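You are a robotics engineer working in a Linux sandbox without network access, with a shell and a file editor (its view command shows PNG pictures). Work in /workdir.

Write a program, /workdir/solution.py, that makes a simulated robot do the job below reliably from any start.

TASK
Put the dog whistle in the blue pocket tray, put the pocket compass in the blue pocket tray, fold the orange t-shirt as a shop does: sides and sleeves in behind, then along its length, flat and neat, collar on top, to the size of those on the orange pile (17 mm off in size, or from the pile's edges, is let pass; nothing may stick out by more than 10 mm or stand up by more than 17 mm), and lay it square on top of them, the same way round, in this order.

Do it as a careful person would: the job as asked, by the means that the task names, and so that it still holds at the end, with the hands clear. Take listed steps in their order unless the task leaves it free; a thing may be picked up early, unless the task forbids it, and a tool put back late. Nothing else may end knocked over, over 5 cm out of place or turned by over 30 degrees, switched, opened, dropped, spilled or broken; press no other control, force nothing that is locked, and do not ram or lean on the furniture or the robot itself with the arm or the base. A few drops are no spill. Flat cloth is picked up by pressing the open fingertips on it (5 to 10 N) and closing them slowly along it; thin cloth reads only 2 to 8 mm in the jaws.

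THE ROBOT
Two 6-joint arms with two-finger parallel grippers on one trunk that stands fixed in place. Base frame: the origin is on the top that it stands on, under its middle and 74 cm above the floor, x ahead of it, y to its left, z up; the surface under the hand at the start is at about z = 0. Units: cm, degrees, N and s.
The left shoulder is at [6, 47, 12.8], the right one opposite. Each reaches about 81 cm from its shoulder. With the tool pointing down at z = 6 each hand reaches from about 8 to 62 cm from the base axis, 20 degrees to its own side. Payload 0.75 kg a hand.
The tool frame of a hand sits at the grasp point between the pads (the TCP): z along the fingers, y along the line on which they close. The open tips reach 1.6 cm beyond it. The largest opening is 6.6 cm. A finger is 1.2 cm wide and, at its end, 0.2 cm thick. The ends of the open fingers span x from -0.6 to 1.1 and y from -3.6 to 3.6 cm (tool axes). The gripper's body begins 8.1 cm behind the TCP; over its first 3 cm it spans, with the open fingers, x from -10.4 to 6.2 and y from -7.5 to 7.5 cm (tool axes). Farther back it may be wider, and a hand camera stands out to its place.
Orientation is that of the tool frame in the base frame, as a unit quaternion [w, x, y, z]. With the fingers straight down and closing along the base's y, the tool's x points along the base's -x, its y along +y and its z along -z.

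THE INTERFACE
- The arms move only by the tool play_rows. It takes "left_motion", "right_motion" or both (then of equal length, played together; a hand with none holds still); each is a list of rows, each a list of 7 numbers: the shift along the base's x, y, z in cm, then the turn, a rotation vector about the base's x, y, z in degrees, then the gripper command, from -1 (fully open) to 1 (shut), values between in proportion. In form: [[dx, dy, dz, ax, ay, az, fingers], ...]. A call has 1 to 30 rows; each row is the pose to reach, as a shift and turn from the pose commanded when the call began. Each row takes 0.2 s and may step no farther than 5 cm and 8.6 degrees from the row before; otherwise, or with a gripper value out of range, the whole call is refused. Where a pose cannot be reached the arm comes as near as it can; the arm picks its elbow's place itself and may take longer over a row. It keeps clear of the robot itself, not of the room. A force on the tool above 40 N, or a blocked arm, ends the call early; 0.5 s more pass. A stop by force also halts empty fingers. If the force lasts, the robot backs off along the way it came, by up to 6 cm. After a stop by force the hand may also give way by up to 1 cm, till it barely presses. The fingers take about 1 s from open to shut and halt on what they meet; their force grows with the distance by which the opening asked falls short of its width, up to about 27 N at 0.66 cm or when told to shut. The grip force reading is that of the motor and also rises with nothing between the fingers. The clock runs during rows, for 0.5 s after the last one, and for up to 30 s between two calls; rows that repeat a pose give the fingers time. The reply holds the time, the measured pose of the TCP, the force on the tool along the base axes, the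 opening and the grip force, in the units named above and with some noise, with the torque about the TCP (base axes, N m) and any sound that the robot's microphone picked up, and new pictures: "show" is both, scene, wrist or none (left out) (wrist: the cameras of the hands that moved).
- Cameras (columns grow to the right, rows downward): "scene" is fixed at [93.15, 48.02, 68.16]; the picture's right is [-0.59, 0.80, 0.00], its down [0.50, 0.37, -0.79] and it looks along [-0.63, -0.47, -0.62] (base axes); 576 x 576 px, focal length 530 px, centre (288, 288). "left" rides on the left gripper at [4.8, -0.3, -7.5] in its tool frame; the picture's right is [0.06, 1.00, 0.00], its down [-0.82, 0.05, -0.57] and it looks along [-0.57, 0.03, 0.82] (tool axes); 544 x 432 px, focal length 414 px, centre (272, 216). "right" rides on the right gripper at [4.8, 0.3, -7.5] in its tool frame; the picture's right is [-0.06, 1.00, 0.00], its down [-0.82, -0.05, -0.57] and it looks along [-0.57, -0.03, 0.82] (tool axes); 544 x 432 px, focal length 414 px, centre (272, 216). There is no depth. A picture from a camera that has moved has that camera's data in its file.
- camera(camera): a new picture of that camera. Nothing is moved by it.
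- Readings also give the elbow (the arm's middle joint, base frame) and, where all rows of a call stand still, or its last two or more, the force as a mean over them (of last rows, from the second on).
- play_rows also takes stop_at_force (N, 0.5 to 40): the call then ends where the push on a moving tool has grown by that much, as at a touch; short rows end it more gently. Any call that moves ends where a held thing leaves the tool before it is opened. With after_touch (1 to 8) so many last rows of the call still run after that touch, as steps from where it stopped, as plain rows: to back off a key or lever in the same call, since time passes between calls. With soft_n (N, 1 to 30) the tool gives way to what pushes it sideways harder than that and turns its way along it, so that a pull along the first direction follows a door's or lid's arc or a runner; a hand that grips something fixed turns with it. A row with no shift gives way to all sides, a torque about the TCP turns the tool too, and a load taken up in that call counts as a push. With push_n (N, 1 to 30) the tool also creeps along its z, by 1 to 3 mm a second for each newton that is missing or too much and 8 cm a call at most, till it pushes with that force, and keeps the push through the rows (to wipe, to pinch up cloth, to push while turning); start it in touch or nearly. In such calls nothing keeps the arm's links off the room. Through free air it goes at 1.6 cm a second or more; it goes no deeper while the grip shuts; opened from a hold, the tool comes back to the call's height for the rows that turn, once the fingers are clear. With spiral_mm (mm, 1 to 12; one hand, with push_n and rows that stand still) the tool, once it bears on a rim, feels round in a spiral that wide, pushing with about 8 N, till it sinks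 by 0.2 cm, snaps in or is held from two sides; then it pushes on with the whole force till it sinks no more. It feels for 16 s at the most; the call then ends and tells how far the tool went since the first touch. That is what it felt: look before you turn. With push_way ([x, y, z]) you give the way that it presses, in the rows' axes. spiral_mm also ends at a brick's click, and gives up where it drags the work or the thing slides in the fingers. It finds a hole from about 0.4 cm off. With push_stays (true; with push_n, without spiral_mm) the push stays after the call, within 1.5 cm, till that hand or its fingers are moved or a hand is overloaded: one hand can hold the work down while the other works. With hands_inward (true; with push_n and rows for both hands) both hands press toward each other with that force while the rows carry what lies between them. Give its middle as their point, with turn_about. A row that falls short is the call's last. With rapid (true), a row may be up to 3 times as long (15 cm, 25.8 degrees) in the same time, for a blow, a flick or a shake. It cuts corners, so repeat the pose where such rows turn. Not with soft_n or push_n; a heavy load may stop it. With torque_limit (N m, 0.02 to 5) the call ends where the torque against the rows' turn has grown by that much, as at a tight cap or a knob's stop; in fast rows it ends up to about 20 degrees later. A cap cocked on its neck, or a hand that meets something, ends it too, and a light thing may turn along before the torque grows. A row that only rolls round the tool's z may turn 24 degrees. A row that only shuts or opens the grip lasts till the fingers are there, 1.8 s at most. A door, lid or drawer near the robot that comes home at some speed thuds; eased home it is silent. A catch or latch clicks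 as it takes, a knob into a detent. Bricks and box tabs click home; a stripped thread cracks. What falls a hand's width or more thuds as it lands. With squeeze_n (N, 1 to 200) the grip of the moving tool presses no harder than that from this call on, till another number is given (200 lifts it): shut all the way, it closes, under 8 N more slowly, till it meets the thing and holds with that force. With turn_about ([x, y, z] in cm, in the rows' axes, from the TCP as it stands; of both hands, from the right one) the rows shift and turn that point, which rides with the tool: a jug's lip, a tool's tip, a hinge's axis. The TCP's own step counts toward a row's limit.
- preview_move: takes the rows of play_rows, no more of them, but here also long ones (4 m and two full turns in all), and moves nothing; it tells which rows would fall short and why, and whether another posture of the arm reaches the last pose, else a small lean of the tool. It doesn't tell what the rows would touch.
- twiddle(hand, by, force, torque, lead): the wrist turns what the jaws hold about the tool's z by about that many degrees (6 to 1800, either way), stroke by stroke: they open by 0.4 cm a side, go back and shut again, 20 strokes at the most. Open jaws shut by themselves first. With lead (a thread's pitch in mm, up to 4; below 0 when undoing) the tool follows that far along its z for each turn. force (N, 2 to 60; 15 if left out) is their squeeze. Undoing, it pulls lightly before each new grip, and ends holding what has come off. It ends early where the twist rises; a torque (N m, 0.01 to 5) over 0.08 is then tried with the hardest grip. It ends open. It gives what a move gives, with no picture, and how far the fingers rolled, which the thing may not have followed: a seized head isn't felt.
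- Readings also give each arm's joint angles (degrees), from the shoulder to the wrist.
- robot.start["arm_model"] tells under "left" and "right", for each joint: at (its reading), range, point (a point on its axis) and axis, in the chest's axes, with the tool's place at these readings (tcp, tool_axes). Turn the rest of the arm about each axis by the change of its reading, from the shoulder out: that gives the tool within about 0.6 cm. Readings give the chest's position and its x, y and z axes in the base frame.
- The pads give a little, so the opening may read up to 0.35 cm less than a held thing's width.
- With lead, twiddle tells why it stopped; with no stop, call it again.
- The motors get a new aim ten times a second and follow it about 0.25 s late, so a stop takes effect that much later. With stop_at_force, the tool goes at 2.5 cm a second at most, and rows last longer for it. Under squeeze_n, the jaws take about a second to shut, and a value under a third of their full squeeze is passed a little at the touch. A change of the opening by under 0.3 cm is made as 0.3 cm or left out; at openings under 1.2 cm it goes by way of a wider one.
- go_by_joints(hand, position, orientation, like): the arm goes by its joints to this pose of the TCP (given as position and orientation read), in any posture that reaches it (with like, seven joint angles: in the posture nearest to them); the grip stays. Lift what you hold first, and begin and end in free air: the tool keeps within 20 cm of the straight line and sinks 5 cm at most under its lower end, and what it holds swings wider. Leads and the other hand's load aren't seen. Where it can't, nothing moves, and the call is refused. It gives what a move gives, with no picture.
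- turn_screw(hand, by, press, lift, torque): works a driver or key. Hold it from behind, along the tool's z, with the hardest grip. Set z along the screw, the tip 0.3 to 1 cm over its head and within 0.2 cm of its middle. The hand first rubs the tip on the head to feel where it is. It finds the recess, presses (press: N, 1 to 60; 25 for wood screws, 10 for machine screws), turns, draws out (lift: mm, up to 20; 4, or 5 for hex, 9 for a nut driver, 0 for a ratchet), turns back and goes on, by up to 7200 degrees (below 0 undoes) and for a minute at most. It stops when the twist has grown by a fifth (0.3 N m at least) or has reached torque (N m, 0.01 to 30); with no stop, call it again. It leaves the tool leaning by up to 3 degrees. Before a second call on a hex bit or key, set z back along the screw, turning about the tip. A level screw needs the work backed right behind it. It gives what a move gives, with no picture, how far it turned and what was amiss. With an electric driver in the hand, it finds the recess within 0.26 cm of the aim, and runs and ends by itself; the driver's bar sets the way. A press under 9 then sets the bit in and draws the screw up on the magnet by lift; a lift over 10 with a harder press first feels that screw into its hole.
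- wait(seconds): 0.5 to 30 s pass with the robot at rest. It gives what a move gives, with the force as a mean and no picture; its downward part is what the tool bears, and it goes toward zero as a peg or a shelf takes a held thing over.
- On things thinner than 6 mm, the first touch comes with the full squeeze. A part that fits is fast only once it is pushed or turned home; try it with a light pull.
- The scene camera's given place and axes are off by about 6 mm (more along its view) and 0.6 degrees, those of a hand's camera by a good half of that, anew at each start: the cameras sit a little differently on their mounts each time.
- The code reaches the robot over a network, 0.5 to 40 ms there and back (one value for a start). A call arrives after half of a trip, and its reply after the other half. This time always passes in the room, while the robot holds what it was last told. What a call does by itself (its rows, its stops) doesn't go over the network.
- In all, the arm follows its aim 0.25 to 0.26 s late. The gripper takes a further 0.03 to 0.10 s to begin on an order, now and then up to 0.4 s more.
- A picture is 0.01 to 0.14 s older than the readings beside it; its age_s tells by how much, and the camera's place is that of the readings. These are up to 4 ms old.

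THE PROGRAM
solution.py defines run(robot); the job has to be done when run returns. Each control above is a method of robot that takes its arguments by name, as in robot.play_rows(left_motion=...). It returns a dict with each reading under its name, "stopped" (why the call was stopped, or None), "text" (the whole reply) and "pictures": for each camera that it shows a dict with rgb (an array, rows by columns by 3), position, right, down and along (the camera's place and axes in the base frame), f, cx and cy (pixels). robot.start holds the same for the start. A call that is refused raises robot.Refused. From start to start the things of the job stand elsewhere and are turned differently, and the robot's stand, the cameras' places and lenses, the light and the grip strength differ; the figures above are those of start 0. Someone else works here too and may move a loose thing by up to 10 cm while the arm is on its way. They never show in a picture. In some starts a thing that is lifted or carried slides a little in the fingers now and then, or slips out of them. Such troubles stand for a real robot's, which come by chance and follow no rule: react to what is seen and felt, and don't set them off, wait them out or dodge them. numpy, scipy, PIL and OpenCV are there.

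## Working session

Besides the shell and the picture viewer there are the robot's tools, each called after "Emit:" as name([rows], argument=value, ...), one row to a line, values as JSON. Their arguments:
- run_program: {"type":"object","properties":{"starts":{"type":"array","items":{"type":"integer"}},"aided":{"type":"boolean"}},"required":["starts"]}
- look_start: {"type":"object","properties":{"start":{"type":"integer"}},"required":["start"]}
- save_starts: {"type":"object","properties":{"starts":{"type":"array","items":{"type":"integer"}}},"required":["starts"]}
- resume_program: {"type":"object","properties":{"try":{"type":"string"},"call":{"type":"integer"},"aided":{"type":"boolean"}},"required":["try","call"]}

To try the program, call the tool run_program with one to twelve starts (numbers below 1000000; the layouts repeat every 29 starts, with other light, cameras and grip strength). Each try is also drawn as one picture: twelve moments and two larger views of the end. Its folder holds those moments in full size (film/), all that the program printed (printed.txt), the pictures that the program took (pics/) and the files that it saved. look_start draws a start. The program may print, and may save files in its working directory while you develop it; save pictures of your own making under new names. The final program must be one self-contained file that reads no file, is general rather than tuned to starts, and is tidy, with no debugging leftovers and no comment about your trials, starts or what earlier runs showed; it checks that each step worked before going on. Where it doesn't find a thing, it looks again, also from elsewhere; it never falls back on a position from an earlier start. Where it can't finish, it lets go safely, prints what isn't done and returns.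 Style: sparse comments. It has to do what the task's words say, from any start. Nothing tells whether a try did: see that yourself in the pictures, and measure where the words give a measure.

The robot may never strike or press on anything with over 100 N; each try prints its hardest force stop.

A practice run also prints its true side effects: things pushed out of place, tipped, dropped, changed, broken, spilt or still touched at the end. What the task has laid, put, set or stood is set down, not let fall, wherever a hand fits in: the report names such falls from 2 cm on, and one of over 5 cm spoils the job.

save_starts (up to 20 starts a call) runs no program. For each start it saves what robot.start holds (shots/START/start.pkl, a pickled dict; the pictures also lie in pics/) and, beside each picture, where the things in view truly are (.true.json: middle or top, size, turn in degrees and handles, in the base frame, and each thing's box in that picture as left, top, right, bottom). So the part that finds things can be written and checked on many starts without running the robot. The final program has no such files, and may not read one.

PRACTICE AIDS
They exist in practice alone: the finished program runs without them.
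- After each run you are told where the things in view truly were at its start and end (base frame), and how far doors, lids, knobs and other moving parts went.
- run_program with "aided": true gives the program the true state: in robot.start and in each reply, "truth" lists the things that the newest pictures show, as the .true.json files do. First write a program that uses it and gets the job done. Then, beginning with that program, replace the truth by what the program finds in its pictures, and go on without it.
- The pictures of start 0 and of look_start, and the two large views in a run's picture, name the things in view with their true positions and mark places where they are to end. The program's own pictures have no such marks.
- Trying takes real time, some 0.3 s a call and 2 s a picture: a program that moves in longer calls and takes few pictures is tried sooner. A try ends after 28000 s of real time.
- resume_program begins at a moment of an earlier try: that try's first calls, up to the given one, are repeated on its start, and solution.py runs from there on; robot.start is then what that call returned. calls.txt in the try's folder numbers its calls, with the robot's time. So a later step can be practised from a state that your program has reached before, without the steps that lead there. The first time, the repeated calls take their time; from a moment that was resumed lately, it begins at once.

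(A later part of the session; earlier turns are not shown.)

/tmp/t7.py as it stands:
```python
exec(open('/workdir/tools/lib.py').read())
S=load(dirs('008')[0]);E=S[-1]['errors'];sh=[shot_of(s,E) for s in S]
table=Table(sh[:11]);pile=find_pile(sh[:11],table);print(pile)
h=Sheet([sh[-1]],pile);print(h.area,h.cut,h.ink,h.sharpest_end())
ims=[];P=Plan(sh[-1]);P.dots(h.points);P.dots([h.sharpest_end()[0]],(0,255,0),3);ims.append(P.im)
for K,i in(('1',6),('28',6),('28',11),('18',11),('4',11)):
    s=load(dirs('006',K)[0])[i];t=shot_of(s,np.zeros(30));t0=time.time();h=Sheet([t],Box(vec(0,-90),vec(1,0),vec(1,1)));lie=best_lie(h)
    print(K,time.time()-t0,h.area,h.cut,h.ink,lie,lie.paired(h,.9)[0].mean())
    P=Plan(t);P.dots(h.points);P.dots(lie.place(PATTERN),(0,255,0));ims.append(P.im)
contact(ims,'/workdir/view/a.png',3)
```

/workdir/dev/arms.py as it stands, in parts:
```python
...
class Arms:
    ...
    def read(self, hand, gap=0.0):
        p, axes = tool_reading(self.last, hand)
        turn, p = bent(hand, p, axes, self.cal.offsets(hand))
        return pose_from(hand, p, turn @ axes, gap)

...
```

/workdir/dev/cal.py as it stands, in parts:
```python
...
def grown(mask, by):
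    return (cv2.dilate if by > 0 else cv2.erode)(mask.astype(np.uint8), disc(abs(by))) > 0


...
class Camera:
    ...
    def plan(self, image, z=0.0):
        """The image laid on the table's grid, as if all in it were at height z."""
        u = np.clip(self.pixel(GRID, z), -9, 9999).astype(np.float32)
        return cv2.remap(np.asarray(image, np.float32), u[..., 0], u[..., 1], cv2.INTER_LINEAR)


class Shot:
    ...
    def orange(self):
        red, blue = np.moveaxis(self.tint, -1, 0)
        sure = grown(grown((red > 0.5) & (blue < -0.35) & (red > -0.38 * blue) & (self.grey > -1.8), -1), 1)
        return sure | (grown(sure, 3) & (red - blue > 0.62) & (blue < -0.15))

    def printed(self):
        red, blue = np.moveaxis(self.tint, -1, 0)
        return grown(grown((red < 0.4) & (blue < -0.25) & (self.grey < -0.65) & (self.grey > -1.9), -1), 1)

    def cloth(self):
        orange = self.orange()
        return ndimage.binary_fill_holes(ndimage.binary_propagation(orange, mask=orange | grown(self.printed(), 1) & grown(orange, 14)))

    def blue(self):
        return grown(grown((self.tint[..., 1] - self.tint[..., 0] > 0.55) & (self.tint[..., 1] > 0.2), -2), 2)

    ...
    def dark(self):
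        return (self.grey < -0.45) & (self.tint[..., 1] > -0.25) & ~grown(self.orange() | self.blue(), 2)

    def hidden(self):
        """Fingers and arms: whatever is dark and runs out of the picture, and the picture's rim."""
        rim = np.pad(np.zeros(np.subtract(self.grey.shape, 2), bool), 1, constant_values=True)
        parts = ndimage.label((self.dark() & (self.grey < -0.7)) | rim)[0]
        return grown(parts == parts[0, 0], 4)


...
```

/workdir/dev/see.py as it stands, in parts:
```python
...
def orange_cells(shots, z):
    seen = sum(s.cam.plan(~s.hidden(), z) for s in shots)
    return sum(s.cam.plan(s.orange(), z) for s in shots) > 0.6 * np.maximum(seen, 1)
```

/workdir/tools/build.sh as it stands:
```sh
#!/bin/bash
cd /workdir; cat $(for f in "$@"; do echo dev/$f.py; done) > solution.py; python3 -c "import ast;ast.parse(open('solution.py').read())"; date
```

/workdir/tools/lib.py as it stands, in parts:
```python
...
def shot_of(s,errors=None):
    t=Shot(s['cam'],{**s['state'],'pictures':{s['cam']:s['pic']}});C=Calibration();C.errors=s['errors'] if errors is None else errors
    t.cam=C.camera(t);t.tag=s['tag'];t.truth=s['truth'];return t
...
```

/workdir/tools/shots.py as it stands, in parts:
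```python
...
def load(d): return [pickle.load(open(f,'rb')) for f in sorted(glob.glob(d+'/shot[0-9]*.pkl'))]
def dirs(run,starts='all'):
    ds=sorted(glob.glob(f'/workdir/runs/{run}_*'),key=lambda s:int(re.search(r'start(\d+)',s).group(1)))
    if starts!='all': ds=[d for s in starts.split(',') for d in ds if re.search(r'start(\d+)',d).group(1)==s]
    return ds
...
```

```bash
cd /workdir && cat tools/mock.py tools/shots.py tools/sheet.py; cat runs/008_start0/log.txt | cut -c1-200 | tail -30; ls runs/008_start0 | head -50
```

```text
"""Kinematic stand-in for the robot: checks row limits and reach. Pictures are the start's scene picture warped on the table plane."""
import pickle, json, numpy as np, sys, runpy, time, cv2
from scipy.spatial.transform import Rotation as Rot
class Mock:
    class Refused(Exception): pass
    def __init__(s,k,G):
        s.start=pickle.load(open(f'/workdir/shots/{k}/start.pkl','rb')); s.G=G
        s.start['truth']=json.load(open(f'/workdir/shots/{k}/pics/000_scene.true.json'))['things']
        s.st={k:v for k,v in s.start.items() if k!='pictures'}
    def camera(s,camera):
        pic=s.start['pictures'][camera]
        if camera!='scene':
            p0,A0=s.G['tool_reading'](s.start,camera);p,A=s.G['tool_reading'](s.st,camera);R=A@A0.T
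            pic={**pic,'position':p+R@(pic['position']-p0),**{k:R@pic[k] for k in('right','down','along')}}
            c=s.G['Shot'](camera,{**s.st,'pictures':{camera:pic}}).given;sc=s.G['Shot']('scene',s.start)
            u=np.clip(sc.given.pixel(c.ground(np.stack(np.mgrid[:432,:544][::-1],-1)),0),-9,9999).astype(np.float32)
            pic['rgb']=cv2.remap(sc.rgb,u[...,0],u[...,1],cv2.INTER_LINEAR)
        return {'pictures':{camera:pic},'truth':s.start['truth']}
    def wait(s,seconds): s.st={**s.st,'clock':round(s.st['clock']+seconds,1)};return s.st
    def play_rows(s,**kw):
        st=dict(s.st); st['text']='';k=3 if kw.get('rapid') else 1
        for h in('left','right'):
            m=kw.get(h+'_motion')
            if not m: continue
            assert len(m)<=30
            p0=np.array(st[h+'_position']);w,x,y,z=st[h+'_orientation'];r0=Rot.from_quat([x,y,z,w]);pp,rp=p0,r0
            for r in m:
                p=p0+r[:3];R=Rot.from_rotvec(r[3:6],degrees=True)*r0
                assert np.linalg.norm(p-pp)<=5*k and np.degrees((R*rp.inv()).magnitude())<=8.6*k,(h,r)
                q=s.G['pose_from'](h,p,R.as_matrix(),0); sn=s.G['strain'](h,q)
                if sn>7: print('   strain',h,round(sn),p,np.round(s.G['joints'](h,q)))
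                pp,rp=p,R
            x,y,z,w=rp.as_quat(); st[h+'_position']=list(pp); st[h+'_orientation']=[w,x,y,z]; st[h+'_grip_width']=round(max(.3,3.3*(1-m[-1][6])),2); n=len(m)
        st['clock']=round(st['clock']+.2*n+.5,1); s.st=st; return st
if __name__=='__main__':
    import os; os.makedirs('/tmp/m/start%s'%sys.argv[1],exist_ok=True); os.chdir('/tmp/m/start%s'%sys.argv[1])
    G=runpy.run_path('/workdir/solution.py'); G['Calibration'].fit=lambda *a:None; G['Calibration'].tip_doubt=lambda *a:0
    G['run'](Mock(int(sys.argv[1]),G))
"""shots.py OUT COLS SIZE RUN STARTS(comma|all) CAMS(comma|hand) TAGREGEX [idx...]  contact sheet of tagged shots"""
import sys,glob,pickle,re,numpy as np,cv2
sys.path.insert(0,'/workdir/tools')
from sheet import sheet
def load(d): return [pickle.load(open(f,'rb')) for f in sorted(glob.glob(d+'/shot[0-9]*.pkl'))]
def dirs(run,starts='all'):
    ds=sorted(glob.glob(f'/workdir/runs/{run}_*'),key=lambda s:int(re.search(r'start(\d+)',s).group(1)))
    if starts!='all': ds=[d for s in starts.split(',') for d in ds if re.search(r'start(\d+)',d).group(1)==s]
    return ds
def proj(c,P):
    q=np.array(P,float)-c['position']; z=q@c['along']
    return np.array([c['cx']+c['f']*(q@c['right'])/z,c['cy']+c['f']*(q@c['down'])/z]).T
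if __name__=='__main__':
    out,cols,size,run,starts,cams,tag=sys.argv[1:8]; idx=[int(a) for a in sys.argv[8:]]
    cams=('left','right') if cams=='hand' else cams.split(',')
    ims=[];labs=[]
    for d in dirs(run,starts):
        S=[(i,s) for i,s in enumerate(load(d)) if s['cam'] in cams and re.search(tag,s['tag'])]
        for i,s in ([S[j] for j in idx if -len(S)<=j<len(S)] if idx else S):
            im=np.ascontiguousarray(s['pic']['rgb']).copy()
            for t in s['truth'] or []:
                if t['name']=='orange t-shirt':
                    for n,p in zip(('H0','H1','S2','S3','N'),t['own_corners']+[t['neck']]):
                        u=proj(s['pic'],p); cv2.putText(im,n,tuple(np.clip(u,-999,999).astype(int)+[-8,5]),0,.45,(0,0,255))
            ims.append(im);labs.append(f"{d.split('_',1)[1]} #{i} {s['cam']} {s['tag']}")
    sheet(ims,out,int(cols),int(size) or None,labs)
import sys
from PIL import Image, ImageDraw
def sheet(files,out,cols=3,size=None,labels=None):
    ims=[Image.open(f).convert('RGB') if isinstance(f,str) else Image.fromarray(f) for f in files]
    if size: ims=[i.resize((size,int(size*i.height/i.width)),Image.LANCZOS) for i in ims]
    w=max(i.width for i in ims);h=max(i.height for i in ims)
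    rows=(len(ims)+cols-1)//cols
    S=Image.new('RGB',(w*cols,h*rows))
    for k,i in enumerate(ims):
        S.paste(i,((k%cols)*w,(k//cols)*h))
        lab=labels[k] if labels else (files[k][-28:] if isinstance(files[k],str) else str(k))
        d=ImageDraw.Draw(S); d.rectangle([(k%cols)*w,(k//cols)*h,(k%cols)*w+6*len(lab)+4,(k//cols)*h+12],fill=(0,0,0)); d.text(((k%cols)*w+2,(k//cols)*h),lab,fill=(255,255,0))
    S.save(out)
if __name__=='__main__':
    sheet(sys.argv[4:],sys.argv[1],int(sys.argv[2]),int(sys.argv[3]) or None)
edge 61.25
whistle [50.  -9.1] [[50.6, -10.0, 0.9]]
compass [43.3  0.9] [[43.4, 0.5, 0.9]]
tray [ 50.9 -24.9] [[51.2, -25.1, 1.4]]
== stow
 t=55.7 r=108 move r p=[ 44.6 -27.9  24. ] e=[ 0.1  0.1 -0. ] tr=[0.1 0.  0.1] F=[-11.  -6.  -7.] w=6.6
   shot 11 right stow t=56.8
 t=59.4 r=114 move r p=[28.7 -9.6 42.1] e=[ 0.   0.1 -0.3] tr=[0.1 0.  0.2] F=[ 0. -1. -6.] w=6.6
   shot 12 right stow t=60.5
 t=62.1 r=118 move r p=[ 35.5 -33.4  43.4] e=[-0.4  0.7  0.3] tr=[ 0.3 -0.3  0.1] F=[ 9.  3. 11.] w=6.6
   shot 13 right stow t=63.1
 t=64.5 r=122 move r p=[ 37.6 -24.9  42.6] e=[-0.2 -0.5  0.2] tr=[ 0.4 -0.1  0. ] F=[0. 0. 7.] w=6.6
   shot 14 right stow t=65.5
 t=68.5 r=128 move r p=[ 45.  -27.9  24.1] e=[0.3 0.  0.1] tr=[ 0.3 -0.1 -0. ] F=[-15.  -7.  -8.] w=6.6
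   shot 15 right stow t=69.5
 t=72.1 r=132 move r p=[28.9 -9.9 41.8] e=[ 0.3 -0.2 -0.6] tr=[ 0.2 -0.   0.2] F=[ 1.  0. -4.] w=6.6
   shot 16 right stow t=73.1
 t=74.7 r=136 move r p=[ 35.5 -33.8  43.3] e=[-0.4  0.3  0.2] tr=[ 0.3 -0.1  0.2] F=[9. 3. 9.] w=6.6
   shot 17 right stow t=75.8
 t=77.2 r=140 move r p=[ 37.7 -24.7  42.3] e=[-0.2 -0.3 -0.1] tr=[ 0.4 -0.   0.2] F=[1. 1. 6.] w=6.6
   shot 18 right stow t=78.2
 t=80.0 r=144 move r p=[20.1 -4.6 40.4] e=[ 0.6 -0.4 -0. ] tr=[0.2 0.2 0.2] F=[-1. -2.  1.] w=6.6
   shot 19 right stow t=81.1
 t=82.5 r=148 move r p=[35.7 -0.7 40.8] e=[-0.3 -0.2  0.4] tr=[0.3 0.2 0.1] F=[ -9. -12. -13.] w=6.6
   shot 20 right stow t=83.5
UNFINISHED the tray is not to be seen
== heap
 t=86.0 r=153 move r p=[ 23.8 -39.6  32.4] e=[-0.2  0.4  0.4] tr=[ 0.4  0.1 -0.1] F=[7. 4. 7.] w=6.6
 t=89.0 r=156 move l p=[43.7 33.6 41.1] e=[-0.1 -0.2  0. ] tr=[0.2 0.  0.2] F=[ -9.   5. -11.] w=6.6
   shot 21 left heap t=90.0
arms000.pkl
arms001.pkl
arms002.pkl
arms003.pkl
arms004.pkl
arms005.pkl
arms006.pkl
arms007.pkl
arms008.pkl
arms009.pkl
arms010.pkl
arms011.pkl
arms012.pkl
arms013.pkl
arms014.pkl
arms015.pkl
arms016.pkl
arms017.pkl
arms018.pkl
arms019.pkl
arms020.pkl
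arms021.pkl
calls.txt
film
film.png
log.txt
pics
printed.txt
shot000.pkl
shot001.pkl
shot002.pkl
shot003.pkl
shot004.pkl
shot005.pkl
shot006.pkl
shot007.pkl
shot008.pkl
shot009.pkl
shot010.pkl
shot011.pkl
shot012.pkl
shot013.pkl
shot014.pkl
shot015.pkl
shot016.pkl
shot017.pkl
shot018.pkl
shot019.pkl
shot020.pkl
shot021.pkl
```

```bash
cd /workdir && cat > /tmp/t8.py <<'E'
exec(open('/workdir/tools/lib.py').read())
S=load(dirs('008')[0]);E=S[-1]['errors'];sh=[shot_of(s,E) for s in S]
ims=[]
for s in sh[:12]:
    print(s.name,s.cam.p,s.tag)
    if s.cam.p[2]>35:
        im=s.rgb.copy();im[s.cloth()]=im[s.cloth()]//2+np.uint8((0,100,0));im[s.hidden()]=(255,0,255);ims.append(im)
contact(ims,'/workdir/view/a.png',3)
E
OMP_NUM_THREADS=1 python3 /tmp/t8.py
```

```text
left [17.  16.7 26.6] cal
right [ 17.4 -16.   28. ] cal
left [45.9 19.7 29.5] cal
right [ 44.9 -20.7  29.2] cal
left [28.1 20.5 31. ] cal
right [ 27.1 -20.   31.4] cal
left [30.  30.5 58.4] cal
right [ 29.1 -31.1  57.7] cal
scene [93.  47.9 68.3] cal
left [37.2 18.6 52.5] cal
right [ 36.8 -19.7  51.7] cal
right [ 40.6 -29.2  31. ] stow
```

View /workdir/view/a.png

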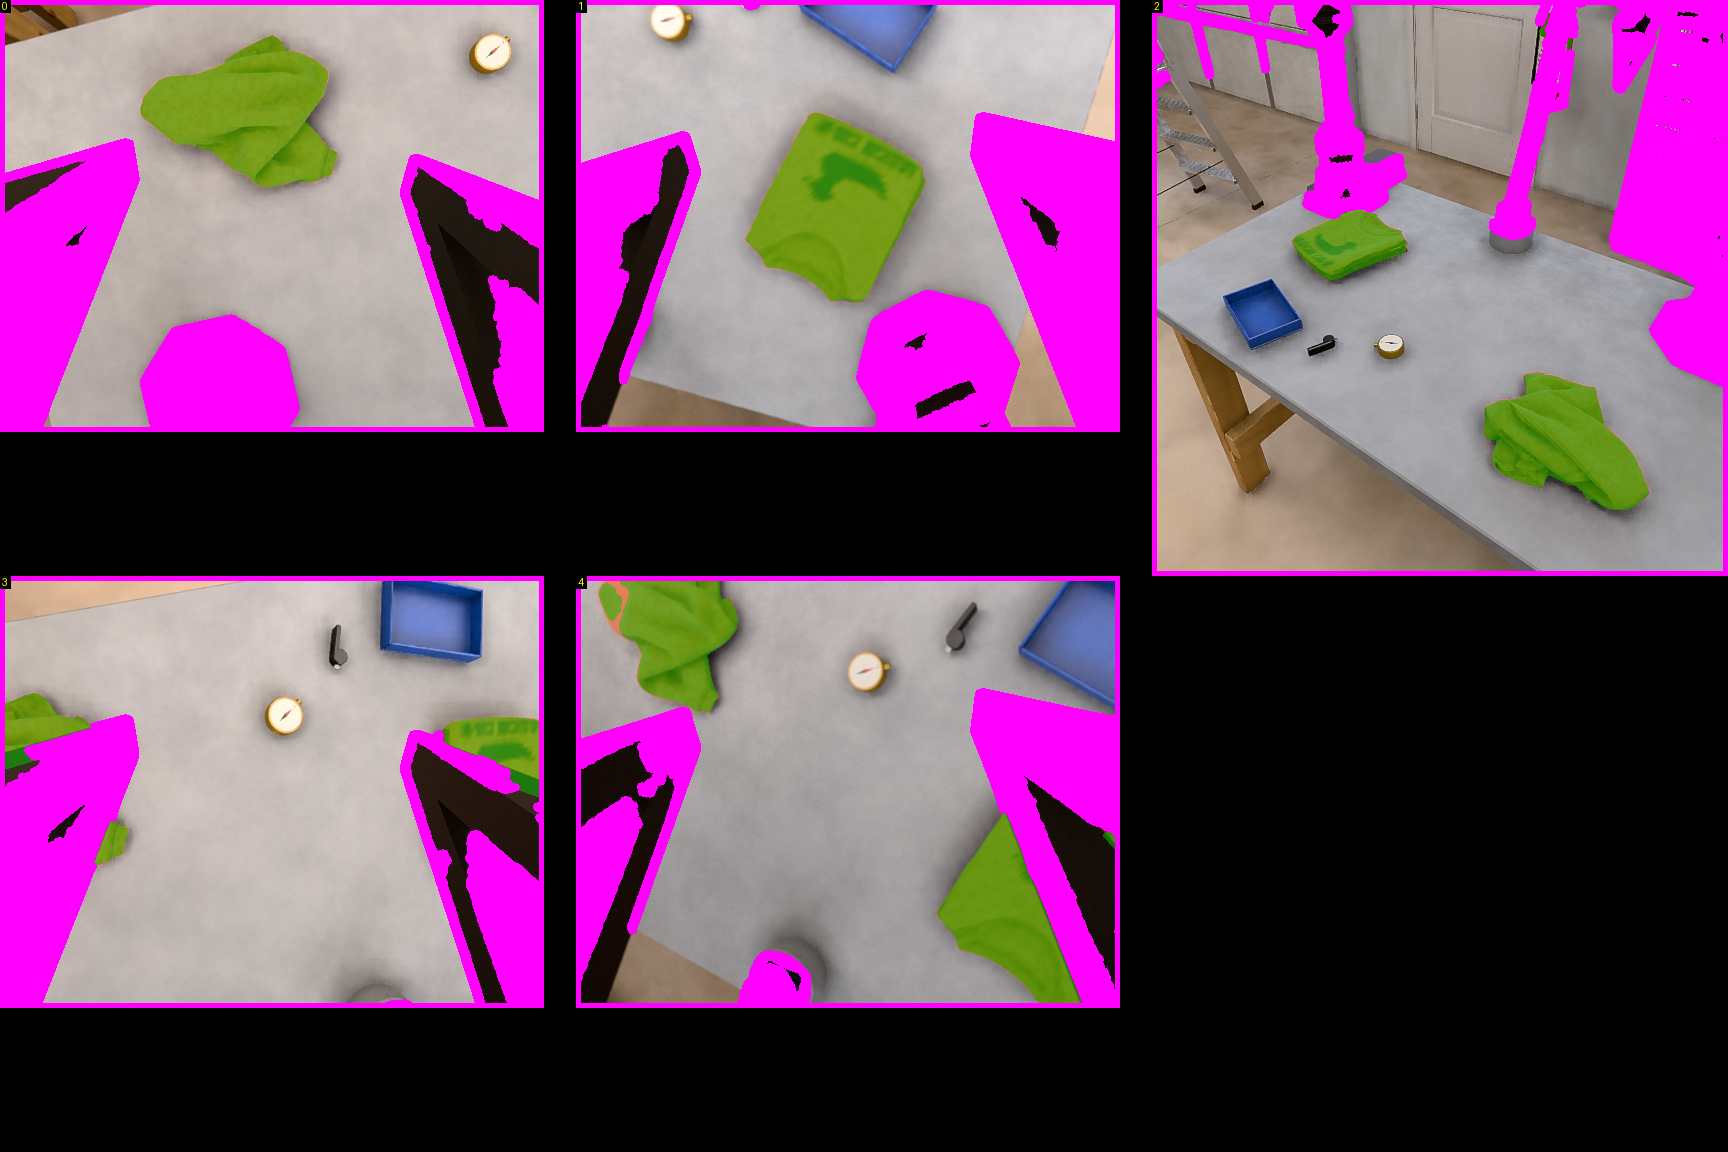

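```bash
cd /workdir && cat > /tmp/t9.py <<'E'
exec(open('/workdir/tools/lib.py').read())
S=load(dirs('008')[0]);E=S[-1]['errors'];sh=[shot_of(s,E) for s in S]
s=sh[10]
for r,c in((25,45),(35,48),(20,30),(50,100),(300,420)): print(s.rgb[r,c],s.tint[r,c].round(2).tolist(),s.grey[r,c])
s=sh[9]
for r,c in((230,490),(200,500),(260,100),(300,20)): print(s.rgb[r,c],s.tint[r,c].round(2).tolist(),s.grey[r,c])
s=sh[8]
for r,c in((400,90),(380,70),(450,250),(500,100),(250,160)): print(s.rgb[r,c],s.tint[r,c].round(2).tolist(),s.grey[r,c])
s=sh[7]
for r,c in((170,270),(180,260),(140,300),(100,530)): print(s.rgb[r,c],s.tint[r,c].round(2).tolist(),s.grey[r,c])
E
OMP_NUM_THREADS=1 python3 /tmp/t9.py
```

```text
[225 125  87] [0.550000011920929, -0.3400000035762787] -0.15890837
[226 129  95] [0.5299999713897705, -0.3100000023841858] -0.1348567
[225 116  70] [0.6200000047683716, -0.4699999988079071] -0.25505447
[192  85  24] [0.7699999809265137, -1.1299999952316284] -0.7311044
[211 100  39] [0.699999988079071, -0.8700000047683716] -0.50527716
[36 21 13] [0.4000000059604645, -0.3499999940395355] -2.0013082
[56 43 32] [0.20999999344348907, -0.23999999463558197] -1.4279027
[44 35 32] [0.23000000417232513, -0.05999999865889549] -1.5840867
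[34 25 19] [0.23000000417232513, -0.20999999344348907] -1.9157231
[98 64 19] [0.3799999952316284, -1.0199999809265137] -1.0781727
[96 62 15] [0.4099999964237213, -1.2599999904632568] -1.1929862
[169 168 172] [0.0, -0.0] 0.033691406
[159 136 115] [0.15000000596046448, -0.1899999976158142] -0.15554857
[133  79  48] [0.5099999904632568, -0.5] -0.6242299
[95 67 28] [0.30000001192092896, -0.800000011920929] -1.1058979
[114  69  25] [0.46000000834465027, -0.9200000166893005] -1.040967
[228 110  42] [0.6499999761581421, -0.800000011920929] -0.52917194
[235 202 171] [0.11999999731779099, -0.1599999964237213] 0.10544491
```

```bash
cd /workdir && python3 - <<'E'
import re
p='dev/cal.py';s=open(p).read()
s=s.replace("(red > 0.5) & (blue < -0.35) & (red > -0.38 * blue) & (self.grey > -1.8)","(red > 0.48) & (blue < -0.25) & (red > -0.38 * blue) & (self.grey > -1.7)")
s=s.replace("(self.grey < -0.65) & (self.grey > -1.9), -1), 1)","(self.grey < -0.65) & (self.grey > -1.5), -1), 1)")
s=s.replace("""        parts = ndimage.label((self.dark() & (self.grey < -0.7)) | rim)[0]
""","""        black = (self.grey < -1.35) & ~grown(self.orange() | self.blue(), 2)
        parts = ndimage.label((self.dark() & (self.grey < -0.7)) | black | rim)[0]
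""")
open(p,'w').write(s)
p='dev/see.py';s=open(p).read()
s=s.replace("return sum(s.cam.plan(s.orange(), z) for s in shots) > 0.6 * np.maximum(seen, 1)","return sum(s.cam.plan(s.cloth() & ~s.hidden(), z) for s in shots) > 0.6 * np.maximum(seen, 1)")
open(p,'w').write(s)
E
OMP_NUM_THREADS=1 python3 /tmp/t7.py
```

```text
Box(centre=array([ 24. , -27.4]), axis=array([-1. ,  0.2]), size=array([22.1, 18.3]))
352.125 4.666666666666667 0 (array([33.3, 24.4]), array([0.5, 0.8]))
1 0.1826632022857666 874.6875 0.0 0 Lie(top=array([39.3, 33.5]), turn=np.float64(226.29919323037817)) 0.47720364741641336
28 0.18021726608276367 927.0625 8.333333333333334 0 Lie(top=array([43. , 31.8]), turn=np.float64(227.5350468692405)) 0.49848024316109424
28 0.1658782958984375 1025.25 18.333333333333332 0 Lie(top=array([3.2, 9.8]), turn=np.float64(9.17591780754735)) 0.5167173252279635
18 0.17471075057983398 1248.125 10.5 19.75 Lie(top=array([35.1, 32. ]), turn=np.float64(259.4714721428797)) 0.5075987841945289
4 0.17092180252075195 1153.4375 49.416666666666664 20.25 Lie(top=array([40.9, 30.4]), turn=np.float64(251.91230829842942)) 0.364741641337386
```

View /workdir/view/a.png

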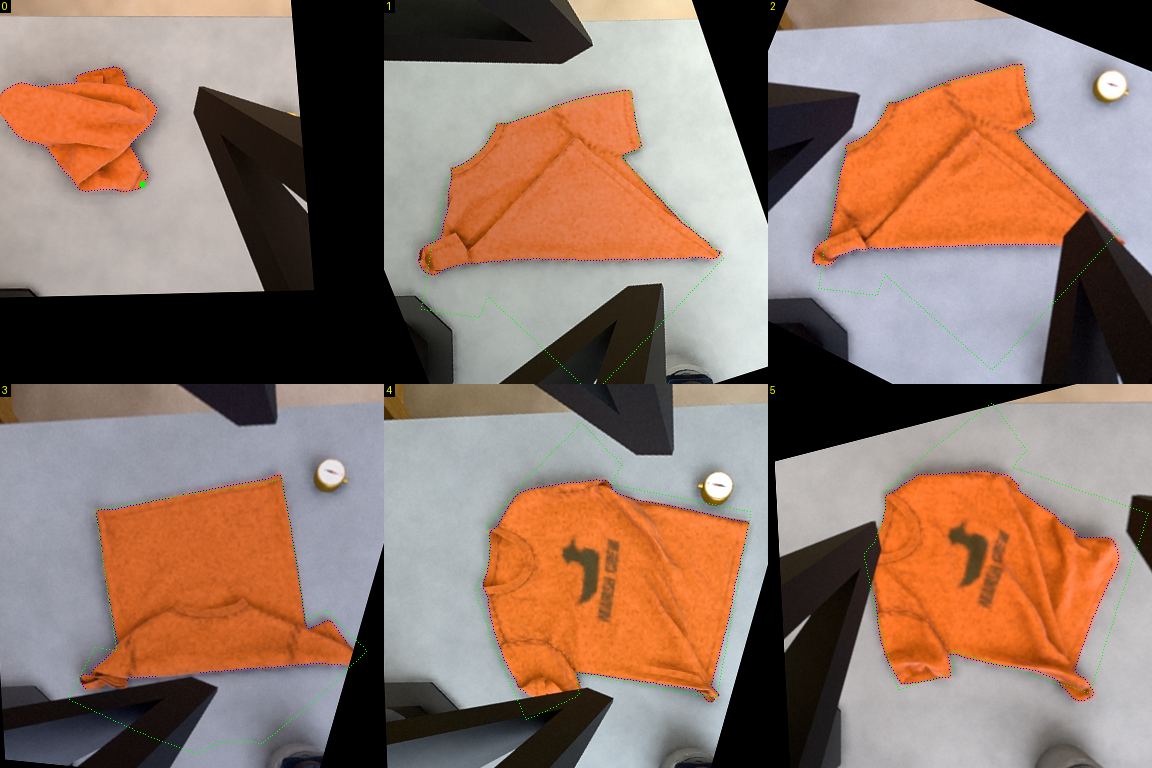

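```bash
cd /workdir && tools/build.sh core cal arms see things shirt cloth dev e8 && OMP_NUM_THREADS=1 timeout 500 python3 tools/mock.py 0 2>&1 | grep -v "shot \| t=" | cut -c1-200 | tail -30
```

```text
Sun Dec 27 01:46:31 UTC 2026
sheet area 371.8125 cut 0 ink 0 lie [69.5 55. ] 230 match 0.18 {1: [np.float64(0.0), np.float64(0.62)], -1: [np.float64(0.0), np.float64(0.0)]}
   strain right 27 [44.3 22.5  9.2] [65. 70. 11. -8. 51. 10.]
   strain right 14 [44.3 22.5  7.1] [ 62.  75.  11. -11.  32.  14.]
   strain right 10 [44.3 22.4  5. ] [ 60.  74.  26. -52.   7.  55.]
   strain right 14 [44.3 22.5  3.7] [ 62.  78.  11. -13.  29.  15.]
   strain right 25 [44.4 22.6  2.4] [65. 76. 11. -9. 45. 11.]
   strain right 24 [44.1 22.4  2.4] [64. 76. 11. -9. 45. 11.]
   strain right 23 [44.2 22.4  0.3] [64. 78. 11. -9. 43. 11.]
   strain right 17 [44.2 22.4  0.1] [ 63.  80.  11. -11.  34.  13.]
   strain right 18 [44.1 22.3 -0.1] [ 62.  82.  11. -14.  26.  17.]
   strain right 20 [44.1 22.3 -0.3] [ 61.  84.  11. -21.  17.  24.]
   strain right 17 [44.1 22.2 -0.5] [ 60.  81.  22. -78.   6.  81.]
   strain right 17 [44.1 22.2 -0.5] [ 60.  81.  22. -78.   6.  81.]
   strain right 20 [44.1 22.3 -0. ] [ 61.  84.  11. -21.  17.  24.]
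   strain right 18 [44.2 22.4  0.4] [ 62.  82.  11. -14.  26.  17.]
   strain right 17 [44.2 22.4  0.9] [ 63.  79.  11. -11.  34.  13.]
   strain right 23 [44.2 22.5  1.4] [64. 77. 11. -9. 43. 11.]
   strain right 23 [44.2 22.5  1.4] [64. 77. 11. -9. 43. 11.]
span 7.684836718568819 turn 39.71222303874367
   strain right 15 [44.2 21.9  2.9] [ 62.  78.  11. -12.  35.  13.]
   strain right 9 [44.1 21.4  4.4] [ 60.  73.  23. -19.  20.  20.]
travel 32
   strain left 11 [10.3  3.5  4.4] [ 31.   8. 129.  19.   2. 177.]
   strain left 13 [10.3  3.6  7.2] [ 31.   4. 130.  17.   2. 179.]
   strain left 12 [10.2  3.7 10. ] [  31.   -0.  130.   14.    3. -178.]
   strain left 9 [10.2  3.8 12.7] [  31.   -4.  130.   11.    3. -175.]
== laid
   strain left 10 [10.2  3.7 12.8] [  31.   -4.  130.   12.    3. -176.]
sheet area 371.875 cut 0 ink 0 lie [45.  49.3] 214 match 0.19 {1: [np.float64(0.0), np.float64(0.0)], -1: [np.float64(0.56), np.float64(0.0)]}
   shirt {'own_corners': [[48.2, 31.9, 0.1], [44.6, 35.2, 2.2], [52.4, 27.4, 0.3], [46.9, 41.3, 0.1]], 'neck': [34.1, 25.8, 0.4], 'lies_open': 0.24, 'top_z': 6.3}
```

Emit:
run_program(starts=[0], aided=true)

```text
start 0: the program ran to its end; ended at 186 s after 99 calls; force stops 0; side effects: none; picture: runs/009_start0/film.png
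truly, at the start (base frame, cm): dog whistle middle [50.6, -10.0, 0.9], turned -24.0 degrees; blue pocket tray top [51.2, -25.1, 0.4], turned 71.0 degrees; pocket compass middle [43.4, 0.5, 0.9], turned -152.0 degrees; orange t-shirt middle [43.9, 33.8, 2.2], its own corners (two of the hem, then the upper outer ends) [[48.2, 31.9, 0.1], [44.6, 35.2, 2.2], [52.4, 27.4, 0.3], [46.9, 41.3, 0.1]], the middle of its top edge [34.1, 25.8, 0.4], 24% lying open; folded orange t-shirt middle [24.2, -27.4, 3.1], turned 77.0 degrees; folded orange t-shirt middle [23.3, -27.3, 1.0], turned 75.0 degrees; pocket tray middle [51.2, -25.1, 1.4], turned 71.0 degrees
truly, at the end (base frame, cm): dog whistle middle [49.7, -28.2, 1.3], turned -8.0 degrees; blue pocket tray top [50.3, -25.3, 0.4], turned 71.0 degrees; pocket compass middle [51.8, -21.2, 1.3], turned -103.0 degrees; orange t-shirt middle [26.9, 11.4, 0.9], its own corners (two of the hem, then the upper outer ends) [[34.2, -11.7, 0.5], [15.0, -6.1, 1.2], [6.2, 22.4, 1.8], [50.8, 17.6, 0.1]], the middle of its top edge [26.9, 25.3, 0.2], 77% lying open; folded orange t-shirt middle [24.2, -27.4, 3.1], turned 77.0 degrees; folded orange t-shirt middle [23.3, -27.3, 1.0], turned 75.0 degrees; pocket tray middle [50.3, -25.3, 1.4], turned 71.0 degrees
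```

```bash
cd /workdir; grep -v "^   shot" runs/009_start0/log.txt | cut -c1-190 | sed -n '8,200p'; OMP_NUM_THREADS=1 python3 tools/shots.py view/a.png 4 400 009 0 left,right,scene 'heap|bundle|laid'
```

```text
 t=20.5 r=36 move r p=[ 36.3 -16.3  44.1] e=[-0.2 -0.4 -0.1] tr=[0.3 0.2 0.1] F=[2. 1. 7.] w=6.6
 t=24.5 r=41 move r p=[ 24.1 -39.7  32.2] e=[0.1 0.3 0.2] tr=[0.2 0.1 0. ] F=[7. 4. 8.] w=6.6
errors [-0.2 -0.1 -0.1  0.1 -0.1 -0.4 -1.6  0.8 -0.1  4.8  1.   4.6  0.3  0.1
 -0.   0.   0.1  0.  -1.4 -0.1 -0.8  3.5  1.9 -1.8 -0.4  0.4  0.3 -0.1
 -0.2 -0.1] [0.1 0.1]
edge 61.0 pile Box(centre=array([ 23.9, -27.4]), axis=array([-1. ,  0.2]), size=array([22.1, 18.3]))
== stow
 t=55.9 r=114 move r p=[ 39.2 -30.6  29.8] e=[ 0.1  0.1 -0.2] tr=[0.2 0.1 0.1] F=[-10.  -6.  -8.] w=6.6
 t=58.6 r=120 move r p=[ 47.7 -10.9  12.8] e=[ 0.1  0.3 -0.2] tr=[ 0.1 -0.   0.1] F=[-17. -15.  -5.] w=6.6
 t=61.7 r=127 move r p=[49.1 -9.1  4.3] e=[-0.   0.1 -0.2] tr=[ 0.1 -0.   0.1] F=[5. 5. 5.] w=4.38
 t=62.6 r=128 move r p=[49.1 -9.1  2. ] e=[0.  0.1 0.1] tr=[ 0.1 -0.   0.1] F=[5. 5. 4.] w=4.38
 t=64.5 r=131 move r p=[49.1 -8.9 11.8] e=[-0.   0.3 -0.1] tr=[ 0.1 -0.1  0.2] F=[-9. -8. -1.] w=1.95
 t=66.6 r=135 move r p=[ 48.9 -27.8   6. ] e=[ 0.  -0.3  0.1] tr=[ 0.1 -0.   0.1] F=[2. 2. 5.] w=1.95
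 t=67.7 r=137 move r p=[ 49.  -27.8   2.5] e=[ 0.1 -0.3  0.1] tr=[ 0.1 -0.   0.1] F=[4. 2. 5.] w=1.95
 t=69.3 r=140 move r p=[ 48.9 -27.7  11. ] e=[ 0.  -0.2 -0.4] tr=[0.1 0.  0.3] F=[-1. -2. -7.] w=3.15
 t=70.6 r=142 move r p=[ 39.7 -30.2  29.8] e=[ 0.4  0.3 -0.2] tr=[-0.1 -0.1  0.4] F=[-0. -1. -7.] w=6.6
 t=72.8 r=146 move r p=[ 39.4 -30.3  30.3] e=[0.1 0.2 0.3] tr=[-0.1 -0.2  0.3] F=[ 6.  3. -0.] w=6.6
 t=75.9 r=153 move r p=[41.1 -1.5 13.3] e=[-0.2  0.   0.3] tr=[-0.  -0.2  0.2] F=[-11. -17.  -4.] w=6.6
 t=79.1 r=160 move r p=[42.8  0.1  4.5] e=[-0.1 -0.   0. ] tr=[-0.  -0.2  0.2] F=[-14. -22.  -3.] w=6.3
 t=80.1 r=162 move r p=[42.7 -0.   2.1] e=[-0.2 -0.1  0.2] tr=[-0.  -0.2  0.2] F=[3. 5. 4.] w=6.3
 t=82.3 r=166 move r p=[42.7  0.3 11.4] e=[0. 0. 0.] tr=[-0.  -0.2  0.2] F=[-1. -3.  0.] w=4.55
    right hand out of reach, approached as far as the arm can: row 5 (row 5: the arm is stretched; short by 0.4 cm and 1.0 degrees)
 t=84.3 r=168 move r p=[ 51.9 -22.5   6.1] e=[-0.1 -0.7  0.2] tr=[0.  0.1 0.1] F=[3. 2. 3.] w=4.55
 t=85.1 r=171 settle r p=[ 51.8 -21.7   5.4] e=[-0.2  0.1 -0.5] tr=[0.1 0.8 0.1] F=[-13.  -9.  -2.] w=4.55
 t=86.2 r=174 move r p=[ 52.2 -21.5   2.6] e=[0.3 0.3 0.2] tr=[0.1 0.8 0.1] F=[2. 1. 6.] w=4.55
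 t=87.7 r=177 settle r p=[ 52.1 -21.6   2.5] e=[0.1 0.2 0.1] tr=[-0.5  0.3 -0.2] F=[15.  9. 11.] w=4.55
 t=89.8 r=181 move r p=[ 51.6 -21.9  10.5] e=[-0.4 -0.1 -0.9] tr=[-0.3  0.3  0.1] F=[-2. -0. -8.] w=5.75
 t=91.1 r=184 move r p=[ 38.9 -30.3  29.8] e=[-0.3  0.2 -0.2] tr=[-0.2  0.2  0.2] F=[-2. -1. -7.] w=6.6
== heap
 t=95.4 r=193 move l p=[33.3 45.6 51.8] e=[-0.1 -0.1  0. ] tr=[0.2 0.1 0.2] F=[ -5.  -0. -16.] w=6.6 | r p=[ 23.6 -40.   32.4] e=[-0.4  0.   0.4] tr=[-0.   0.2  0.1] F=[6. 4. 7.] w=6.6
   shirt {'own_corners': [[48.2, 31.9, 0.1], [44.6, 35.2, 2.2], [52.4, 27.4, 0.3], [46.9, 41.3, 0.1]], 'neck': [34.1, 25.8, 0.4], 'lies_open': 0.24, 'top_z': 6.3}
end (array([33.3, 24.3]), array([0.6, 0.8])) [52.4 27.4  0.3]
WRONG END
 t=101.1 r=204 move l p=[51.8 28.4  4. ] e=[ 0.3 -0.   0.2] tr=[0.2 0.1 0.2] F=[ 2. -1.  5.] w=4.35
 t=103.2 r=225 push l p=[52.1 28.2  1.3] e=[0. 0. 0.] tr=[0.2 0.1 0.2] F=[ 4. -1. 10.] w=0.25
 t=107.3 r=261 move l p=[33.9  1.7 56.3] e=[-0.1  0.7  0.3] tr=[ 0.3 -0.2  0. ] F=[ -7.  12. -15.] w=0.23
travel 51
 t=112.1 r=293 move l p=[33.7 51.8  4.6] e=[-0.3 -0.2  0.6] tr=[ 0.3 -0.2  0. ] F=[ 1. -1.  5.] w=0.23
== bundle
 t=114.8 r=316 move r p=[27.1 -1.2 44. ] e=[-0.2 -0.4 -0.2] tr=[0.  0.4 0.2] F=[ -5. -12. -12.] w=6.6
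   shirt {'own_corners': [[42.5, 10.8, 0.2], [35.3, 36.3, 0.1], [33.9, 51.3, 3.4], [30.9, 19.6, 0.1]], 'neck': [37.5, 34.1, 4.1], 'lies_open': 0.32, 'top_z': 6.6}
tip [42.2 11.3] [-0.5  0.9] 39.97247063188423
 t=119.9 r=363 move r p=[41.6 12.7  3.8] e=[-0.   0.3 -0. ] tr=[0.  0.4 0.2] F=[-12. -27.  -1.] w=4.15
 t=122.7 r=388 push r p=[41.8 13.5  2.2] e=[0. 0. 0.] tr=[0.  0.4 0.2] F=[-10. -18.  11.] w=0.33
 t=125.9 r=414 move l p=[58.9 32.9 33.6] e=[-0.1 -0.1  0.6] tr=[ 0.3 -0.2 -0.2] F=[-19.   5. -14.] w=0.23 | r p=[59.4 -7.7 31.5] e=[ 0.4 -0.7 -1.5] tr=[-0.1  0.7  0.7] F=[-6. -4. -9.] w=0.33
travel 38
 t=130.1 r=443 move l p=[21.  32.8  3. ] e=[ 0.  -0.2  0.4] tr=[ 0.3 -0.2 -0.2] F=[1. 0. 7.] w=0.23 | r p=[21.  -7.5  2.6] e=[-0.  -0.5  0. ] tr=[-0.1  0.7  0.7] F=[2. 3. 8.] w=0.33
 t=132.3 r=458 move l p=[21.1 36.1 11.8] e=[0.1 0.1 0.2] tr=[ 0.2 -0.2 -0.3] F=[ 2. -2. -7.] w=3.0 | r p=[ 21.1 -10.6  11. ] e=[ 0.1 -0.6 -0.6] tr=[-0.1  0.9  0.9] F=[-1.  0. -7.] w=3.05
== laid
 t=134.4 r=461 move l p=[14.2 19.7 52.1] e=[-0.2  0.7  0.3] tr=[ 0.3 -0.5 -0.4] F=[ -2.   7. -17.] w=6.6 | r p=[ 23.1 -40.   31.9] e=[-0.9 -0.  -0.1] tr=[0.2 0.9 0.9] F=[ 1.  2. -8.] w=6.6
   shirt {'own_corners': [[20.2, -13.8, 1.0], [41.7, 7.7, 1.9], [21.9, 34.3, 1.7], [49.1, -2.1, 0.7]], 'neck': [42.6, 23.3, 0.2], 'lies_open': 0.61, 'top_z': 3.7}
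sheet area 891.6875 cut 5 ink 0 lie [43.1 24.4] 217 match 0.51 {1: [np.float64(0.25), np.float64(0.0)], -1: [np.float64(1.0), np.float64(0.16)]}
 t=140.0 r=470 move l p=[48.  -2.1  3.6] e=[ 0.3 -0.1 -0.2] tr=[ 0.3 -0.5 -0.4] F=[-16.  12.   0.] w=3.6 | r p=[22.4 -9.5  4. ] e=[ 0.2 -0.4  0.2] tr=[0.2 0.9 0.9] F=[1. 2. 5.] w=3.55
 t=141.5 r=480 settle l p=[47.7 -1.9  2.4] e=[ 0.   0.1 -1.4] tr=[ 0.1 -0.6 -0.4] F=[-14.  12.  -2.] w=3.6 | r p=[22.2 -9.   3.4] e=[ 0.   0.  -0.4] tr=[0.2 1.8 0.9] F=[ -6. -12.  -0.] w=3.5
 t=147.8 r=536 push l p=[47.7 -3.2  1.5] e=[0. 0. 0.] tr=[ 0.1 -0.6 -0.4] F=[-9. 10. 11.] w=0.25 | r p=[22.4 -8.3  2. ] e=[0. 0. 0.] tr=[0.2 1.8 0.9] F=[ 0.  2. 10.] w=0.82
span 25.140637927421903 turn 53.13494595830264
 t=153.7 r=583 move l p=[56.4 19.9 49.4] e=[-0.2  0.  -1.5] tr=[ 0.2 -0.6  0.1] F=[ 6. -3.  0.] w=0.23 | r p=[56.5 -4.3 43. ] e=[-0.1 -0.3 -0.2] tr=[0.2 1.9 1. ] F=[-15. -13. -11.] w=0.2
travel 45
 t=158.5 r=613 move l p=[ 7.5 20.4  2.5] e=[-0.2  0.5 -0.1] tr=[ 0.2 -0.6  0.1] F=[ 0. -2.  5.] w=0.23 | r p=[15.5 -4.3  3.1] e=[ 0.  -0.3  0.5] tr=[0.2 1.9 1. ] F=[1. 3. 5.] w=0.2
 t=160.8 r=627 move l p=[ 4.7 20.7 11.6] e=[-0.   0.3 -0. ] tr=[ 0.2 -0.8  0.1] F=[-1. -1. -7.] w=3.05 | r p=[13.3 -6.3 11.7] e=[-0.  -0.2  0.1] tr=[0.2 2.  1. ] F=[-0. -1. -8.] w=2.88
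== laid
 t=163.2 r=630 move l p=[31.8 35.  51.7] e=[-0.8  0.1 -0. ] tr=[ 0.5 -0.8  0.1] F=[ -6.   1. -16.] w=6.6 | r p=[ 23.5 -40.1  32.3] e=[-0.5 -0.1  0.3] tr=[0.5 2.  0.8] F=[-0.  0. -8.] w=6.6
   shirt {'own_corners': [[16.8, -4.1, 2.2], [29.5, -7.8, 1.2], [49.2, 14.9, 1.0], [4.0, 21.4, 1.3]], 'neck': [27.3, 28.6, 0.2], 'lies_open': 0.73, 'top_z': 4.3}
sheet area 1107.4375 cut 0 ink 20.9375 lie [26.7 30.2] 263 match 0.45 {1: [np.float64(0.31), np.float64(0.0)], -1: [np.float64(1.0), np.float64(0.0)]}
 t=167.7 r=636 move l p=[48.1 14.1  3.7] e=[-0.  -0.1 -0.1] tr=[ 0.5 -0.8  0.1] F=[ 2. -2.  5.] w=3.6 | r p=[29.7 -7.4  4. ] e=[0.1 0.  0.2] tr=[0.5 2.  0.8] F=[2. 2. 5.] w=3.58
 t=169.9 r=645 push l p=[48.1 13.8  1.4] e=[0. 0. 0.] tr=[ 0.5 -0.8  0.1] F=[-0. -0.  8.] w=0.25 | r p=[29.5 -6.8  1.9] e=[0. 0. 0.] tr=[0.5 2.  0.8] F=[2. 7. 9.] w=0.28
span 26.69654354210272 turn 7.3806736064358915
 t=174.7 r=671 move l p=[57.4 22.  51.3] e=[0.1 0.6 0.2] tr=[ 0.5 -1.   0.1] F=[-4.  2. -8.] w=0.25 | r p=[57.5 -4.6 42.7] e=[ 0.1 -0.6 -0.2] tr=[0.4 2.3 0.9] F=[-15. -14. -10.] w=0.28
travel 46
 t=179.7 r=696 move l p=[ 7.6 21.8  3.1] e=[0.4 0.4 0.5] tr=[ 0.5 -1.   0.1] F=[ 1. -1.  6.] w=0.25 | r p=[15.6 -4.5  2.9] e=[ 0.1 -0.5  0.3] tr=[0.4 2.3 0.9] F=[1. 4. 5.] w=0.28
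 t=181.9 r=704 move l p=[ 4.6 22.  11.9] e=[0.3 0.1 0.3] tr=[ 0.4 -1.1 -0.1] F=[-1. -1. -7.] w=3.02 | r p=[13.4 -6.2 11.8] e=[-0.  -0.1  0.2] tr=[0.4 2.3 0.8] F=[-1. -1. -8.] w=3.02
== laid
 t=184.1 r=706 move l p=[30.9 35.2 52. ] e=[-0.4  0.4  0.3] tr=[ 0.5 -1.2 -0.2] F=[ -6.   1. -15.] w=6.55 | r p=[ 23.8 -40.2  32.5] e=[-0.2 -0.2  0.5] tr=[0.5 2.4 0.7] F=[ 0.  0. -8.] w=6.6
sheet area 1150.75 cut 5 ink 0 lie [29.8 34.1] 259 match 0.41 {1: [np.float64(0.22), np.float64(0.12)], -1: [np.float64(1.0), np.float64(0.38)]}
   shirt {'own_corners': [[34.2, -11.7, 0.5], [15.0, -6.1, 1.2], [6.2, 22.4, 1.8], [50.8, 17.6, 0.1]], 'neck': [26.9, 25.3, 0.2], 'lies_open': 0.77, 'top_z': 3.8}
```

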